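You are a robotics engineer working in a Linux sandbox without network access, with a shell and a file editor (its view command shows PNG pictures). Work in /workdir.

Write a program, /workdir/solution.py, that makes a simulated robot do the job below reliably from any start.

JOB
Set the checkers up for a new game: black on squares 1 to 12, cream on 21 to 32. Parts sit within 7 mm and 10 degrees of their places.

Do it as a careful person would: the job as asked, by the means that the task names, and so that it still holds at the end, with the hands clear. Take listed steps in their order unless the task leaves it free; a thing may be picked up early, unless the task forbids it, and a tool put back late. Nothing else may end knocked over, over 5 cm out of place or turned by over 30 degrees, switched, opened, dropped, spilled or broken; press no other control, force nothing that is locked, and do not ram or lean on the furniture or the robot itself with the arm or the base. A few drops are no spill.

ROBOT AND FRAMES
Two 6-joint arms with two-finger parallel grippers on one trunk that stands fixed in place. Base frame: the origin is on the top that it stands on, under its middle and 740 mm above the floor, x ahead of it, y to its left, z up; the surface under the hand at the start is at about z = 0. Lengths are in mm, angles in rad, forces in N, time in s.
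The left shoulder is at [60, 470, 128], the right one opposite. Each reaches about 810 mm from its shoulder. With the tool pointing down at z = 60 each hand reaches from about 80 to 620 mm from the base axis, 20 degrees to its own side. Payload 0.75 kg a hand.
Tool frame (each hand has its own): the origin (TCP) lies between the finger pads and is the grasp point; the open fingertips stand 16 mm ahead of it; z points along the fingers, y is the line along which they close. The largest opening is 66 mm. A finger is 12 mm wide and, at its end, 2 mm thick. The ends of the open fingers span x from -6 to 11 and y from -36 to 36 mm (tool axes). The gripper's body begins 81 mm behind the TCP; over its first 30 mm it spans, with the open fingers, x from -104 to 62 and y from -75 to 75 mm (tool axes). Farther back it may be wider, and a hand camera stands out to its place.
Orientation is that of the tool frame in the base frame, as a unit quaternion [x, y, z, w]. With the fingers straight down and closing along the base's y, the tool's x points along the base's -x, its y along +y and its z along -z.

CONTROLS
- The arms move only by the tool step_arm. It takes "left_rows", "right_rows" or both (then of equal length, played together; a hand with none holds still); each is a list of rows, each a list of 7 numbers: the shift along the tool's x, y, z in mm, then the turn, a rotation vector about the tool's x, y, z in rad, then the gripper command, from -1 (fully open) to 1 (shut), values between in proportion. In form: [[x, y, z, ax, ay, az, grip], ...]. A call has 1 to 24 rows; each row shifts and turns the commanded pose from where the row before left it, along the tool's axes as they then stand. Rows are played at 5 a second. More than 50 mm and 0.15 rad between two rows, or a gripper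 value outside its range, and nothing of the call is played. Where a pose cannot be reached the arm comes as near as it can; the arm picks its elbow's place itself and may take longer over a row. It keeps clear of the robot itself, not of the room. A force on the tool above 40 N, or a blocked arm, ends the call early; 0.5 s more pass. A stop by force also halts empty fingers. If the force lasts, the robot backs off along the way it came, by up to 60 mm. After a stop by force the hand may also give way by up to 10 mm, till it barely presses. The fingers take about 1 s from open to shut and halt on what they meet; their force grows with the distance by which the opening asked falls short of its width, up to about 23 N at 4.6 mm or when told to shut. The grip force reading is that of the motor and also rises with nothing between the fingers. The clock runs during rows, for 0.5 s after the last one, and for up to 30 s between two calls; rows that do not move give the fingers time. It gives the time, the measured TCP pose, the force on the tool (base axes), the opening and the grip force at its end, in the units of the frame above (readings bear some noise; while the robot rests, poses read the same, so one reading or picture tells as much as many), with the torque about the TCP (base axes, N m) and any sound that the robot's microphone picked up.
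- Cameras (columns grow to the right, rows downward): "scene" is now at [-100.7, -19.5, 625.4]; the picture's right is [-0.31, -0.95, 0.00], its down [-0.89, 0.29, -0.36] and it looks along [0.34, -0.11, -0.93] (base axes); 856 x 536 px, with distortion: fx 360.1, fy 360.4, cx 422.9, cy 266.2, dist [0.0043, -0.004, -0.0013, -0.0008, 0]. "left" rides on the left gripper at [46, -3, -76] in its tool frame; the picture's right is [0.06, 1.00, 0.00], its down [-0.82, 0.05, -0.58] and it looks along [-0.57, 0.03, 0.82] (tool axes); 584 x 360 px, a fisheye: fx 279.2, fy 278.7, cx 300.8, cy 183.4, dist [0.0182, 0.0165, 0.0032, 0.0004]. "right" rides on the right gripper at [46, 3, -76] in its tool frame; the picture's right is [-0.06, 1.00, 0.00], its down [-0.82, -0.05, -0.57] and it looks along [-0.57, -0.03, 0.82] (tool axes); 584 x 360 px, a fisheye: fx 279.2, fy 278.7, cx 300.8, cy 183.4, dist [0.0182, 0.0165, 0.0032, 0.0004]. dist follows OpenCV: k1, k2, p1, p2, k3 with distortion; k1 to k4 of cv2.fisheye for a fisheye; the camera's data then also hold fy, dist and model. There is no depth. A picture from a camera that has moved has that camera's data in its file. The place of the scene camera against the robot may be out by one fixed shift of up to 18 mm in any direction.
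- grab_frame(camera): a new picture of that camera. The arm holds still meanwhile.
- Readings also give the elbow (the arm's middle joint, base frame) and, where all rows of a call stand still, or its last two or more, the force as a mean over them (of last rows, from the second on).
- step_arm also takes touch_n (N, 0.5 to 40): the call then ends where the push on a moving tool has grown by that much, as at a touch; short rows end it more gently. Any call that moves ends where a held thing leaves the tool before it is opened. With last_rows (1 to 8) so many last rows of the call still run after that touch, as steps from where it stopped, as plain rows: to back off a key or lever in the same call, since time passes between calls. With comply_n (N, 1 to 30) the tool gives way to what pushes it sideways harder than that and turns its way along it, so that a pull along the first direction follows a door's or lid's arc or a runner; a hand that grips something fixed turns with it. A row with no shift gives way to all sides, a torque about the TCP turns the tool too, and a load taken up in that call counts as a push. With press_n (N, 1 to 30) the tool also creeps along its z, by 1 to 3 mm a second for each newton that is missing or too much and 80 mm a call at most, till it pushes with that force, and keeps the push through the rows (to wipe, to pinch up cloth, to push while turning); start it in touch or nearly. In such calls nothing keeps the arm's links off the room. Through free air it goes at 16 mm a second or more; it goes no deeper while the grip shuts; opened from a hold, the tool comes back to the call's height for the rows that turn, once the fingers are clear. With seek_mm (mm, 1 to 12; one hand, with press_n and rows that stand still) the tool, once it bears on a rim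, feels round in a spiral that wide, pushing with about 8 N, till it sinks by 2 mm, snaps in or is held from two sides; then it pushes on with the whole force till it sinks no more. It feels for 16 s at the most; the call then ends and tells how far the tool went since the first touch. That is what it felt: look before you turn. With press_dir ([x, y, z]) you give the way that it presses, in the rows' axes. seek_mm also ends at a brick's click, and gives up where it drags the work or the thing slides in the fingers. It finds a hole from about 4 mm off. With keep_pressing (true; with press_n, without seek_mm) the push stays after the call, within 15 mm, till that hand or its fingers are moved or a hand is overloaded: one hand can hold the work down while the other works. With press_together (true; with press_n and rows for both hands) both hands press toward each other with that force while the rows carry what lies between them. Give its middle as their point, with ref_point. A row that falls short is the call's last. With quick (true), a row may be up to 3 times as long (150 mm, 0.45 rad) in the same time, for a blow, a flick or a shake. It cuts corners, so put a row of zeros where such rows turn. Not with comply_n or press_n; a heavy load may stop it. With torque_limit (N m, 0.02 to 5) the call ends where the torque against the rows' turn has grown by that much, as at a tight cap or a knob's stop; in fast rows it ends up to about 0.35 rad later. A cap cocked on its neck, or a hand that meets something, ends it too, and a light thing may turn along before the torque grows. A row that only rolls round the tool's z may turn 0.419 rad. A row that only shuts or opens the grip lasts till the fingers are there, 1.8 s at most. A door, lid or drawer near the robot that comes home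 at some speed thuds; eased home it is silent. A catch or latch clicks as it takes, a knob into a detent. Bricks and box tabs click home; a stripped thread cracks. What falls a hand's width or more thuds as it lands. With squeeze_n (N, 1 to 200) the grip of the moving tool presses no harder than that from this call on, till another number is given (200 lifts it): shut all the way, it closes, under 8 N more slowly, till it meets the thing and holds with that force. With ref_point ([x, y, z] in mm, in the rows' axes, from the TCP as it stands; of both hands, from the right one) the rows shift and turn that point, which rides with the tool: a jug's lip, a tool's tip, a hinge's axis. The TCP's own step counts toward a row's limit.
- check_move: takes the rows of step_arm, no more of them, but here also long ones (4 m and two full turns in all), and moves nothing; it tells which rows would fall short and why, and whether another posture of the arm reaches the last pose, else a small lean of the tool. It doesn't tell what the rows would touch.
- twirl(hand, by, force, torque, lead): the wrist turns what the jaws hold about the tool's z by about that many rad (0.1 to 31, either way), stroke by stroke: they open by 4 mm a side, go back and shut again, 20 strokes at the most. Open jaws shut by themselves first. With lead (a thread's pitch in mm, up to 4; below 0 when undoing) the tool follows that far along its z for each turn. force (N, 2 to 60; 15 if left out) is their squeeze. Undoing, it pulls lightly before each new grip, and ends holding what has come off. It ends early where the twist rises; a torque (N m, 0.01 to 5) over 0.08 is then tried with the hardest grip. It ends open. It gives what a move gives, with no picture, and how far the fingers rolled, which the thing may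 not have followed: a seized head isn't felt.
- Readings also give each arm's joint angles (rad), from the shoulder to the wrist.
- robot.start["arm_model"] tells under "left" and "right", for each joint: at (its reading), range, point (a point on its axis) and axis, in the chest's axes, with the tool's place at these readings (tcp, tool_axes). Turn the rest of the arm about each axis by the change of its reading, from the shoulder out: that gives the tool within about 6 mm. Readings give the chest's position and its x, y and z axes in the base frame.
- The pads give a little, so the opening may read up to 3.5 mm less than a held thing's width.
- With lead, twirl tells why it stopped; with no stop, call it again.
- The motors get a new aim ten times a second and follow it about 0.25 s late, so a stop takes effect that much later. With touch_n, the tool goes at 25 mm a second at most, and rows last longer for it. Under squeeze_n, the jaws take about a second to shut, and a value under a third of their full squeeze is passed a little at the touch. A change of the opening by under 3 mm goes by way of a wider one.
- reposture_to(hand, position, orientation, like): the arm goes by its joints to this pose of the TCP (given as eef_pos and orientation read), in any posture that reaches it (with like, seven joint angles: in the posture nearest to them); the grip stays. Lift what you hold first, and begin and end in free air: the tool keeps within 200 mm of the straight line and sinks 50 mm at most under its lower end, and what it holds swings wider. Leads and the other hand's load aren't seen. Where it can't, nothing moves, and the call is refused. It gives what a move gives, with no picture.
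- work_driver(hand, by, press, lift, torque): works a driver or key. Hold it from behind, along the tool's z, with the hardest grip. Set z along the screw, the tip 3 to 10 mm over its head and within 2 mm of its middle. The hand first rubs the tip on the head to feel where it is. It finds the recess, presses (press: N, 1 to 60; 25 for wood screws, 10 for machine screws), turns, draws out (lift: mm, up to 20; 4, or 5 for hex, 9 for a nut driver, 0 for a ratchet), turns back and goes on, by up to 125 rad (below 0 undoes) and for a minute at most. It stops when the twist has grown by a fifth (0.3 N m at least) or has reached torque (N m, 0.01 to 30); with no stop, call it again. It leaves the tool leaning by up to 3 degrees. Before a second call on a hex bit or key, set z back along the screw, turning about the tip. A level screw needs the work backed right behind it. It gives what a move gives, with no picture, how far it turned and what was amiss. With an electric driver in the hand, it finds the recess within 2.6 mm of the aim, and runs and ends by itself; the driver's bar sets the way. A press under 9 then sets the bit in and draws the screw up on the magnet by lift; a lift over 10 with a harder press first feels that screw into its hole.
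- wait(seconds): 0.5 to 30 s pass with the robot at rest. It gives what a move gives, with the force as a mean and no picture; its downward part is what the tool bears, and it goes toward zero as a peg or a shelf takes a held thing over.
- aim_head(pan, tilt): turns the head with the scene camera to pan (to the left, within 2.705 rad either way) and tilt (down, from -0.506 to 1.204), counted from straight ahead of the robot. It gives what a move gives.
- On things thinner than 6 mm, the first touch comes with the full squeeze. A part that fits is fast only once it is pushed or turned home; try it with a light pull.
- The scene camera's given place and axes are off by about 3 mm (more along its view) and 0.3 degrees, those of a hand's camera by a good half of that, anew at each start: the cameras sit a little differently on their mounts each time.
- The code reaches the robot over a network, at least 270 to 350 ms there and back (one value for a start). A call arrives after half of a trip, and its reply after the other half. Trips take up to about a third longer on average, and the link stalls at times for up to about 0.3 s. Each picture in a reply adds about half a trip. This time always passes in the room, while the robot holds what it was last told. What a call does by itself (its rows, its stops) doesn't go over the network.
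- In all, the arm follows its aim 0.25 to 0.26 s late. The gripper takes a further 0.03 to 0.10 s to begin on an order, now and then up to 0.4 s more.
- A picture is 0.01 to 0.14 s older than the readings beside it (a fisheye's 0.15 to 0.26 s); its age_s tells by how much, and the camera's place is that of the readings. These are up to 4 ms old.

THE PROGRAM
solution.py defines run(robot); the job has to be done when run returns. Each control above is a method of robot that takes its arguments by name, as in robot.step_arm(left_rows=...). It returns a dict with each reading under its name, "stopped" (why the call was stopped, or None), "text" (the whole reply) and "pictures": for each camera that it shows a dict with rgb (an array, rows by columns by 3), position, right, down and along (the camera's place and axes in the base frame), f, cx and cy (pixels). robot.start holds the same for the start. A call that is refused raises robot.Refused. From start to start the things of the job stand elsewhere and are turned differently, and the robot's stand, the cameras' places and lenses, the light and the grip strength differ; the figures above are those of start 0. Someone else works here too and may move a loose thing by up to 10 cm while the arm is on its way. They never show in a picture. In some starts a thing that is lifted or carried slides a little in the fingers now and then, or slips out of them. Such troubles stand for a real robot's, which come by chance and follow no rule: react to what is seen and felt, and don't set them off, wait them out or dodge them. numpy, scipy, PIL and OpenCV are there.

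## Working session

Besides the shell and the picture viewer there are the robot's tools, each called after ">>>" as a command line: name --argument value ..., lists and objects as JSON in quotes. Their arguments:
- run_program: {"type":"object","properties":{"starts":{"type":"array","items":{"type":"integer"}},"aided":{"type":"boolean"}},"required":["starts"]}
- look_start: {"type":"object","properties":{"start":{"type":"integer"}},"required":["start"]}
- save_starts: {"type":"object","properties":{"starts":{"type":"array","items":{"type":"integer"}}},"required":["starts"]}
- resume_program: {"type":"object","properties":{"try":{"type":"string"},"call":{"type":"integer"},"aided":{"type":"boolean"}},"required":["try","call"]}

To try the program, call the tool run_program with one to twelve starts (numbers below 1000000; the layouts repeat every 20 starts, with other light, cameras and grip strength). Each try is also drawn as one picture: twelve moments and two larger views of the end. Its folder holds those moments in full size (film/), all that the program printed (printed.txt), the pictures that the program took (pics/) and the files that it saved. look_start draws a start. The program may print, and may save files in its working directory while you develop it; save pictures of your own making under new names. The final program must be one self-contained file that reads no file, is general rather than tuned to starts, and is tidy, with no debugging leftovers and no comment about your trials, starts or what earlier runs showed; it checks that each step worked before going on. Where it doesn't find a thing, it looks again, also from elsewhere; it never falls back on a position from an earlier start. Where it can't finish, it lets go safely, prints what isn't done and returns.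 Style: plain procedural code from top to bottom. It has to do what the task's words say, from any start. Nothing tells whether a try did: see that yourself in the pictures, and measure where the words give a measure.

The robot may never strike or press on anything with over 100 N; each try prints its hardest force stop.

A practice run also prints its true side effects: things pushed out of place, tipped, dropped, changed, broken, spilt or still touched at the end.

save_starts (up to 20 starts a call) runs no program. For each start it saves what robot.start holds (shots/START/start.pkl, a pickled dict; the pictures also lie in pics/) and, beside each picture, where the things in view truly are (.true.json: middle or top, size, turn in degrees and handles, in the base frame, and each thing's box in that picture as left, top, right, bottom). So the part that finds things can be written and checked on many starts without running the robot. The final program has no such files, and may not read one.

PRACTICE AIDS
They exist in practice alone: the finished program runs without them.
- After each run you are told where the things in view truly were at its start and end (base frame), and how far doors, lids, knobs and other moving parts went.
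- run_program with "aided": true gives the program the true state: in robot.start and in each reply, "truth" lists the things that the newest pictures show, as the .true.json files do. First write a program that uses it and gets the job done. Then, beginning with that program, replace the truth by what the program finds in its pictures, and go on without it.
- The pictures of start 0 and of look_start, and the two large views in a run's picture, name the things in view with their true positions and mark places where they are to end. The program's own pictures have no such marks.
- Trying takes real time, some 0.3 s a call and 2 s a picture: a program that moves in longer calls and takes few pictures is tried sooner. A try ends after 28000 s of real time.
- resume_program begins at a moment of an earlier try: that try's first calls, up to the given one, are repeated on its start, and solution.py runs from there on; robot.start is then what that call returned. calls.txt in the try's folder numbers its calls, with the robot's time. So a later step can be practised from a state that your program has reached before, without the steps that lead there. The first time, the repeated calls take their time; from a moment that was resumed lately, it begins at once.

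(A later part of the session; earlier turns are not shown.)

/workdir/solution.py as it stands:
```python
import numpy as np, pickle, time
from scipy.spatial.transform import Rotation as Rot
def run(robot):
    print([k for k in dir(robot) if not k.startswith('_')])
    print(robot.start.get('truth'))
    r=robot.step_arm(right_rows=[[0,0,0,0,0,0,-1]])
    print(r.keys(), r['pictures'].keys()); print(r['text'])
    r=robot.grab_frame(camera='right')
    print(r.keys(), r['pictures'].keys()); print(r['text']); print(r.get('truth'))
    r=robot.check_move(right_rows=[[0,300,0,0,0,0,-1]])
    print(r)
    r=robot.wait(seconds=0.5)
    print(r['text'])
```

View /workdir/runs/003_start11/film.png

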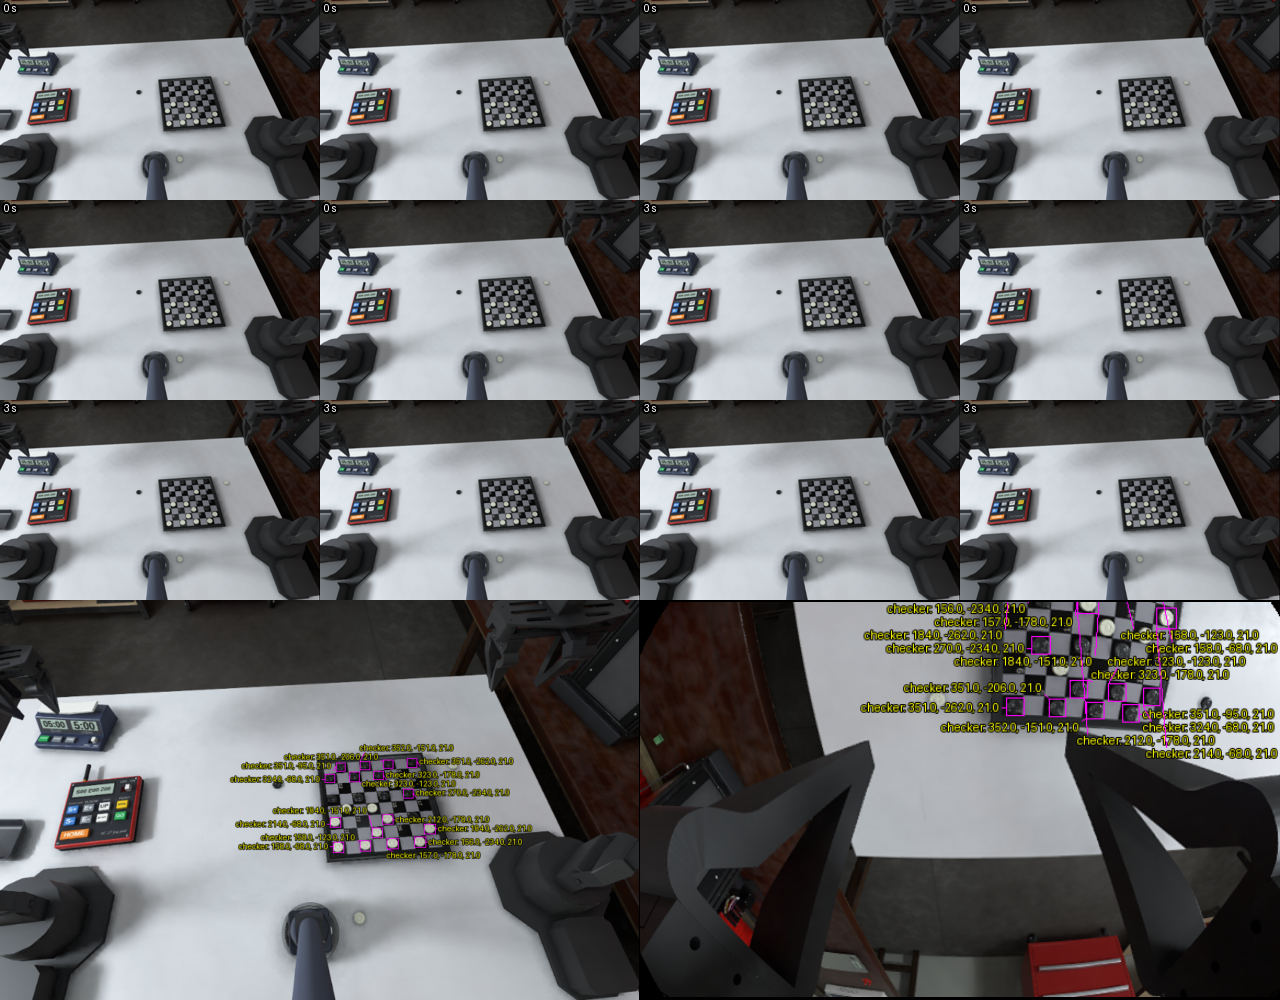

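View /workdir/runs/002_start11/pics/000_right.png

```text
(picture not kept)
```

```bash
mkdir -p /workdir/dev; cd /workdir; cat > dev/exp_common.py <<'E'
import numpy as np, pickle, time
from scipy.spatial.transform import Rotation as Rot
LOG=[]
S={}
def pose(r,h='right'):
    return np.array(r[h+'_eef_pos']), Rot.from_quat(r[h+'_orientation']).as_matrix()
def down(yaw=0.0,pitch=0.0):
    return Rot.from_euler('z',yaw).as_matrix()@np.diag([-1.,1,-1])@Rot.from_euler('y',pitch).as_matrix()
def init(robot):
    S['r']=robot.start
    for h in ('left','right'):
        S[h]=pose(robot.start,h)
    S['grip']=-1
def go(robot,p,R,grip=None,h='right',step=30,still=1,**kw):
    if grip is None: grip=S['grip']
    S['grip']=grip
    p=np.array(p,float)
    p0,R0=S[h]
    rv=Rot.from_matrix(R0.T@R).as_rotvec()
    n=int(max(1,np.ceil(np.linalg.norm(p-p0)/step),np.ceil(np.linalg.norm(rv)/0.12)))
    rows=[]
    for i in range(n):
        Ri=R0@Rot.from_rotvec(rv*i/n).as_matrix()
        rows.append([*map(float,Ri.T@(p-p0)/n),*map(float,rv/n),grip])
    rows+=[[0,0,0,0,0,0,grip]]*still
    for i in range(0,len(rows),24):
        r=robot.step_arm(**{h+'_rows':rows[i:i+24]},**kw)
    S[h]=(p,R); S['r']=r
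    pm,Rm=pose(r,h)
    print('cmd',p.round(1),'err',(pm-p).round(1),'rot',np.degrees(Rot.from_matrix(Rm@R.T).as_rotvec()).round(2),'F',r[h+'_contact_force'],r.get(h+'_mean force'),'gap',r[h+'_finger_gap'],r[h+'_finger_force'],r['stopped'],r['time'],list(r['pictures']))
    return r
def snap(robot,cam='right',tag=''):
    pic=robot.grab_frame(camera=cam)['pictures'][cam]
    LOG.append(dict(tag=tag,cam=cam,pic=pic,r={k:v for k,v in S['r'].items() if k not in('pictures',)},cmd=S['right'],grip=S['grip']))
    return pic
def save():
    pickle.dump(LOG,open('log.pkl','wb'))
E
cat dev/exp_common.py > solution.py; cat >> solution.py <<'E'
def run(robot):
    init(robot)
    D=down()
    for p in [(200,-165,250),(200,-165,180),(280,-165,180),(280,-165,120),(200,-165,120),(200,-234,120),(270,-234,120),(270,-234,80),(270,-234,65),(270,-123,65),(296,-95,65),(212,-123,65),(184,-95,65),(184,-206,65)]:
        go(robot,p,D); snap(robot)
    for g in (-0.5,-0.2,0.2,0.4,1.0,-0.2):
        go(robot,p,D,grip=g,still=4); snap(robot)
    go(robot,(254,-165,100),D); snap(robot)
    for yaw in (0.8,1.57,0.0,-0.8,-1.57):
        go(robot,(254,-165,100),down(yaw)); snap(robot)
    go(robot,(330,-330,100),D); snap(robot)
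    go(robot,(330,-330,60),D); snap(robot)
    go(robot,(330,-330,200),D); snap(robot)
    snap(robot,'scene')
    save()
E
```

```text
(no output)
```

>>> run_program --starts '[11,10]'

```text
start 11: the program ran to its end; ended at 72 s after 59 calls; force stops 0; side effects: none; picture: runs/004_start11/film.png
truly, at the start (base frame, mm): checker middle [351.0, -262.0, 21.0], turned 4.0 degrees; checker middle [351.0, -206.0, 21.0], turned -68.0 degrees; checker middle [352.0, -151.0, 21.0], turned -33.0 degrees; checker middle [351.0, -95.0, 21.0], turned -170.0 degrees; checker middle [323.0, -178.0, 21.0], turned -28.0 degrees; checker middle [323.0, -123.0, 21.0], turned 18.0 degrees; checker middle [324.0, -68.0, 21.0], turned 91.0 degrees; checker middle [156.0, -234.0, 21.0], turned 104.0 degrees; checker middle [157.0, -178.0, 21.0], turned -132.0 degrees; checker middle [158.0, -123.0, 21.0], turned -86.0 degrees; checker middle [158.0, -68.0, 21.0], turned -5.0 degrees; checker middle [184.0, -262.0, 21.0], turned -61.0 degrees; checker middle [184.0, -151.0, 21.0], turned -107.0 degrees; checker middle [212.0, -178.0, 21.0], turned -17.0 degrees; checker middle [214.0, -68.0, 21.0], turned -79.0 degrees; checker middle [270.0, -234.0, 21.0], turned -128.0 degrees
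truly, at the end (base frame, mm): checker middle [351.0, -262.0, 21.0], turned 4.0 degrees; checker middle [351.0, -206.0, 21.0], turned -68.0 degrees; checker middle [352.0, -151.0, 21.0], turned -33.0 degrees; checker middle [351.0, -95.0, 21.0], turned -170.0 degrees; checker middle [323.0, -178.0, 21.0], turned -28.0 degrees; checker middle [323.0, -123.0, 21.0], turned 18.0 degrees; checker middle [324.0, -68.0, 21.0], turned 91.0 degrees; checker middle [156.0, -234.0, 21.0], turned 104.0 degrees; checker middle [157.0, -178.0, 21.0], turned -132.0 degrees; checker middle [158.0, -123.0, 21.0], turned -86.0 degrees; checker middle [158.0, -68.0, 21.0], turned -5.0 degrees; checker middle [184.0, -262.0, 21.0], turned -61.0 degrees; checker middle [184.0, -151.0, 21.0], turned -107.0 degrees; checker middle [212.0, -178.0, 21.0], turned -17.0 degrees; checker middle [214.0, -68.0, 21.0], turned -79.0 degrees; checker middle [270.0, -234.0, 21.0], turned -128.0 degrees
e gap 66.0 0.1 None 18.4 []
cmd [ 270. -123.   65.] err [ 0.5 -3.4 -0.6] rot [-0.34 -0.11  0.11] F [-3.3, -7.1, -0.9] None gap 66.0 0.1 None 20.8 []
cmd [296. -95.  65.] err [-1.1 -2.7 -0.3] rot [-0.34 -0.11  0.  ] F [-4.3, -7.0, -0.4] None gap 66.0 0.1 None 22.7 []
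cmd [ 212. -123.   65.] err [ 1.7  0.3 -5.1] rot [-1.03  0.11  0.23] F [2.8, 8.7, -2.1] None gap 66.0 0.2 None 24.8 []
cmd [184. -95.  65.] err [ 0.8 -2.1 -0.7] rot [-0.34 -0.23  0.23] F [-2.5, -7.2, -0.3] None gap 66.0 0.1 None 26.7 []
cmd [ 184. -206.   65.] err [ 0.7  0.9 -2.3] rot [-0.57  0.   -0.11] F [2.4, 6.3, -1.4] None gap 66.0 0.0 None 28.9 []
cmd [ 184. -206.   65.] err [ 0.6  0.5 -2.5] rot [-0.57  0.    0.  ] F [0.5, 3.0, -1.4] [1.44, 3.63, -1.57] gap 50.0 0.1 None 31.4 []
cmd [ 184. -206.   65.] err [ 0.6  0.5 -2.2] rot [-0.57  0.   -0.11] F [1.1, 3.6, -1.8] [1.38, 3.34, -1.88] gap 40.0 0.0 None 34.0 []
cmd [ 184. -206.   65.] err [ 0.6  0.3 -2.1] rot [-0.57  0.   -0.11] F [1.4, 3.0, -0.9] [1.37, 3.46, -1.64] gap 26.0 0.0 None 36.8 []
cmd [ 184. -206.   65.] err [ 0.6  0.1 -2.1] rot [-0.57 -0.11 -0.11] F [1.9, 3.4, -0.7] [1.4, 3.48, -0.4] gap 19.8 0.0 None 39.3 []
cmd [ 184. -206.   65.] err [ 0.5 -0.1 -2.3] rot [-0.57 -0.11 -0.11] F [1.3, 3.7, -1.5] [1.77, 3.95, -0.34] gap 0.0 16.0 None 41.8 []
cmd [ 184. -206.   65.] err [ 0.5 -0.2 -2.2] rot [-0.57 -0.11 -0.11] F [0.7, 1.4, -2.5] [0.6, 1.63, -1.68] gap 40.0 0.0 None 44.6 []
cmd [ 254. -165.  100.] err [-0.7 -2.  -1.9] rot [-0.46 -0.11 -0.11] F [-3.9, -6.1, -2.2] None gap 40.0 0.0 None 46.7 []
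cmd [ 254. -165.  100.] err [-0.4 -1.6 -1.6] rot [-0.32 -0.13 -0.19] F [-1.0, -2.3, -0.9] None gap 40.0 0.1 None 49.5 []
cmd [ 254. -165.  100.] err [-0.4 -1.9 -1.4] rot [-0.4  -0.08 -0.04] F [-2.8, -1.9, -0.3] None gap 40.0 0.1 None 52.4 []
cmd [ 254. -165.  100.] err [ 0.1 -1.5 -1. ] rot [-0.46 -0.23  0.23] F [-1.4, -3.3, -1.3] None gap 40.0 0.0 None 56.6 []
cmd [ 254. -165.  100.] err [-0.1 -1.  -0.7] rot [-0.45 -0.18  0.19] F [0.4, -0.4, 1.3] None gap 40.0 0.0 None 59.5 []
cmd [ 254. -165.  100.] err [ 0.  -0.9 -0.7] rot [-0.41 -0.24  0.12] F [-1.4, -0.8, 0.1] None gap 40.0 0.0 None 62.3 []
cmd [ 330. -330.  100.] err [ 1.8  1.9 -1.8] rot [ 0.    0.34 -0.34] F [5.3, 3.8, 0.6] None gap 40.0 0.1 None 66.6 []
cmd [ 330. -330.   60.] err [1.7 1.8 4.8] rot [ 0.34 -0.46 -0.34] F [1.0, 0.5, 3.8] None gap 40.0 0.0 None 68.5 []
cmd [ 330. -330.  200.] err [-1.4  0.1 -6.7] rot [-0.34  1.03 -0.34] F [0.0, -0.5, -3.6] None gap 40.0 0.1 None 70.9 []

start 10: the program ran to its end; ended at 75 s after 59 calls; force stops 0; side effects: none; picture: runs/004_start10/film.png
truly, at the start (base frame, mm): checker middle [351.0, -262.0, 21.0], turned 4.0 degrees; checker middle [351.0, -206.0, 21.0], turned -68.0 degrees; checker middle [351.0, -151.0, 21.0], turned -33.0 degrees; checker middle [351.0, -95.0, 21.0], turned -170.0 degrees; checker middle [323.0, -179.0, 21.0], turned -28.0 degrees; checker middle [323.0, -123.0, 21.0], turned 18.0 degrees; checker middle [324.0, -68.0, 21.0], turned 91.0 degrees; checker middle [156.0, -234.0, 21.0], turned 104.0 degrees; checker middle [157.0, -179.0, 21.0], turned -132.0 degrees; checker middle [158.0, -123.0, 21.0], turned -86.0 degrees; checker middle [158.0, -68.0, 21.0], turned -5.0 degrees; checker middle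 [184.0, -262.0, 21.0], turned -61.0 degrees; checker middle [184.0, -151.0, 21.0], turned -107.0 degrees; checker middle [212.0, -179.0, 21.0], turned -17.0 degrees; checker middle [214.0, -68.0, 21.0], turned -79.0 degrees; checker middle [270.0, -234.0, 21.0], turned -128.0 degrees
truly, at the end (base frame, mm): checker middle [351.0, -262.0, 21.0], turned 4.0 degrees; checker middle [351.0, -206.0, 21.0], turned -68.0 degrees; checker middle [351.0, -151.0, 21.0], turned -33.0 degrees; checker middle [351.0, -95.0, 21.0], turned -170.0 degrees; checker middle [323.0, -179.0, 21.0], turned -28.0 degrees; checker middle [323.0, -123.0, 21.0], turned 18.0 degrees; checker middle [324.0, -68.0, 21.0], turned 91.0 degrees; checker middle [156.0, -234.0, 21.0], turned 104.0 degrees; checker middle [157.0, -179.0, 21.0], turned -132.0 degrees; checker middle [158.0, -123.0, 21.0], turned -86.0 degrees; checker middle [158.0, -68.0, 21.0], turned -5.0 degrees; checker middle [184.0, -262.0, 21.0], turned -61.0 degrees; checker middle [184.0, -151.0, 21.0], turned -107.0 degrees; checker middle [212.0, -179.0, 21.0], turned -17.0 degrees; checker middle [214.0, -68.0, 21.0], turned -79.0 degrees; checker middle [270.0, -234.0, 21.0], turned -128.0 degrees
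gap 66.0 0.1 None 19.9 []
cmd [ 270. -123.   65.] err [ 1.  -3.7 -1.9] rot [-0.46 -0.23  0.11] F [-3.4, -7.1, -0.2] None gap 66.0 0.0 None 22.2 []
cmd [296. -95.  65.] err [-1.6 -1.3 -1.9] rot [-0.46 -0.23  0.11] F [-4.5, -6.5, -2.0] None gap 66.0 0.1 None 24.2 []
cmd [ 212. -123.   65.] err [ 2.7 -1.3 -6.1] rot [-1.38  0.23  0.  ] F [3.2, 7.3, -1.3] None gap 66.0 0.0 None 26.5 []
cmd [184. -95.  65.] err [ 2.4 -3.2 -0.7] rot [-0.46 -0.34  0.  ] F [-1.8, -6.3, -1.3] None gap 66.0 0.1 None 28.5 []
cmd [ 184. -206.   65.] err [ 1.3 -0.8 -3.5] rot [-1.03  0.    0.11] F [1.7, 5.7, -1.4] None gap 66.0 0.2 None 30.8 []
cmd [ 184. -206.   65.] err [ 1.4 -1.5 -3.8] rot [-1.03  0.    0.11] F [0.9, 2.8, -2.0] [1.38, 3.42, -1.62] gap 49.9 0.1 None 33.4 []
cmd [ 184. -206.   65.] err [ 1.4 -1.7 -3.7] rot [-1.03  0.    0.  ] F [0.8, 3.1, -2.1] [1.15, 3.24, -1.95] gap 39.8 0.0 None 36.0 []
cmd [ 184. -206.   65.] err [ 1.4 -1.8 -3.6] rot [-1.03  0.    0.  ] F [0.8, 3.7, -1.5] [1.06, 3.36, -1.77] gap 25.8 0.1 None 38.6 []
cmd [ 184. -206.   65.] err [ 1.5 -2.  -3.4] rot [-1.03 -0.11  0.  ] F [1.6, 3.2, -2.9] [1.4, 3.22, -1.98] gap 20.1 0.1 None 41.1 []
cmd [ 184. -206.   65.] err [ 1.5 -2.  -3.3] rot [-1.03 -0.11  0.  ] F [0.1, 1.0, -1.6] [0.54, 1.39, -2.01] gap 0.1 18.4 None 43.9 []
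cmd [ 184. -206.   65.] err [ 1.8 -1.7 -3.1] rot [-0.92 -0.11  0.  ] F [0.1, 0.5, 0.1] [0.56, 1.39, -0.78] gap 39.8 0.2 None 46.8 []
cmd [ 254. -165.  100.] err [-0.6 -1.7 -2.2] rot [-0.69 -0.23  0.11] F [-3.2, -4.8, -1.2] None gap 39.8 0.1 None 49.0 []
cmd [ 254. -165.  100.] err [-0.3 -1.7 -1.7] rot [-0.78 -0.21  0.21] F [-1.6, -1.9, 0.8] None gap 39.8 0.1 None 52.0 []
cmd [ 254. -165.  100.] err [ 0.3 -1.9 -1.8] rot [-0.81 -0.16  0.05] F [-1.7, -1.1, -0.2] None gap 39.8 0.2 None 54.9 []
cmd [ 254. -165.  100.] err [ 0.5 -1.7 -1.6] rot [-0.8  -0.34  0.46] F [-0.6, -0.3, 0.1] None gap 39.8 0.0 None 59.3 []
cmd [ 254. -165.  100.] err [ 0.6 -1.6 -1.4] rot [-0.86 -0.26  0.45] F [-1.4, -1.1, -0.7] None gap 39.8 0.0 None 62.2 []
cmd [ 254. -165.  100.] err [ 0.7 -1.4 -1.3] rot [-0.81 -0.32  0.44] F [-0.5, -1.0, -0.6] None gap 39.8 0.2 None 65.2 []
cmd [ 330. -330.  100.] err [ 0.6  1.2 -2. ] rot [-0.46  0.46  0.  ] F [3.8, 2.2, -0.1] None gap 39.8 0.1 None 69.5 []
cmd [ 330. -330.   60.] err [2.8 2.5 3.9] rot [ 0.   -0.34  0.  ] F [0.3, 1.3, 3.3] None gap 39.8 0.0 None 71.5 []
cmd [ 330. -330.  200.] err [ 0.4  0.7 -6.3] rot [-0.69  0.8   0.  ] F [0.4, 0.1, -4.4] None gap 39.8 0.2 None 74.1 []
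```

```bash
cd /workdir; ls runs/004_start11 runs/004_start11/pics | head -30; head -10 runs/004_start11/printed.txt; cat > dev/mont.py <<'E'
import sys, cv2, numpy as np
def mont(ims,cols,out,scale=1,gamma=1.0):
    ims=[cv2.resize(i,None,fx=scale,fy=scale,interpolation=cv2.INTER_CUBIC) if scale!=1 else i for i in ims]
    h=max(i.shape[0] for i in ims); w=max(i.shape[1] for i in ims)
    rows=(len(ims)+cols-1)//cols
    M=np.zeros((rows*h,cols*w,3),np.uint8)
    for k,i in enumerate(ims):
        if i.ndim==2: i=cv2.cvtColor(i,cv2.COLOR_GRAY2BGR)
        if gamma!=1: i=(255*(i/255.)**gamma).astype(np.uint8)
        M[k//cols*h:k//cols*h+i.shape[0],k%cols*w:k%cols*w+i.shape[1]]=i
    cv2.imwrite(out,M)
E
python3 - <<'E'
import sys; sys.path.insert(0,'dev')
from mont import *
import pickle
L=pickle.load(open('runs/004_start11/log.pkl','rb'))
ims=[l['pic']['rgb'][...,::-1] for l in L]
mont(ims[:15],3,'/tmp/a.png')
mont(ims[15:29],3,'/tmp/b.png')
E
```

```text
runs/004_start11:
calls.txt
film
film.png
log.pkl
pics
printed.txt
solution.py

runs/004_start11/pics:
000_left.json
000_left.png
000_right.json
000_right.png
000_scene.json
000_scene.png
002_right.json
002_right.png
004_right.json
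004_right.png
007_right.json
007_right.png
009_right.json
009_right.png
011_right.json
011_right.png
014_right.json
014_right.png
016_right.json
016_right.png
cmd [ 200. -165.  250.] err [-0.7 -2.5 -0.7] rot [-0.8   0.   -0.23] F [-3.4, -5.6, -2.0] None gap 66.0 0.1 None 2.6 []
cmd [ 200. -165.  180.] err [1.  0.9 4.1] rot [ 0.11 -0.34 -0.23] F [0.6, 1.4, 3.1] None gap 66.0 0.0 None 4.6 []
cmd [ 280. -165.  180.] err [-0.3 -1.9 -1. ] rot [-0.34 -0.11  0.  ] F [-4.5, -6.0, -3.5] None gap 66.0 0.0 None 6.8 []
cmd [ 280. -165.  120.] err [1.9 0.8 4.5] rot [ 0.23 -0.46  0.  ] F [1.0, 1.5, 2.7] None gap 66.0 0.1 None 8.6 []
cmd [ 200. -165.  120.] err [ 2.   1.2 -3.3] rot [-0.8   0.11  0.11] F [3.0, 5.6, 0.2] None gap 66.0 0.0 None 10.7 []
cmd [ 200. -234.  120.] err [ 1.4  1.9 -1.4] rot [-0.34  0.    0.  ] F [3.1, 5.9, 0.5] None gap 66.0 0.1 None 12.8 []
cmd [ 270. -234.  120.] err [-1.1 -2.3 -1.3] rot [-0.11 -0.23  0.11] F [-3.7, -4.5, -2.5] None gap 66.0 0.0 None 14.9 []
cmd [ 270. -234.   80.] err [2.3 1.1 3.9] rot [ 0.34 -0.46  0.11] F [0.7, 1.1, 3.0] None gap 66.0 0.1 None 16.7 []
cmd [ 270. -234.   65.] err [1.9 0.9 4.6] rot [ 0.23 -0.46  0.11] F [1.6, 0.5, 3.5] None gap 66.0 0.1 None 18.4 []
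cmd [ 270. -123.   65.] err [ 0.5 -3.4 -0.6] rot [-0.34 -0.11  0.11] F [-3.3, -7.1, -0.9] None gap 66.0 0.1 None 20.8 []
```

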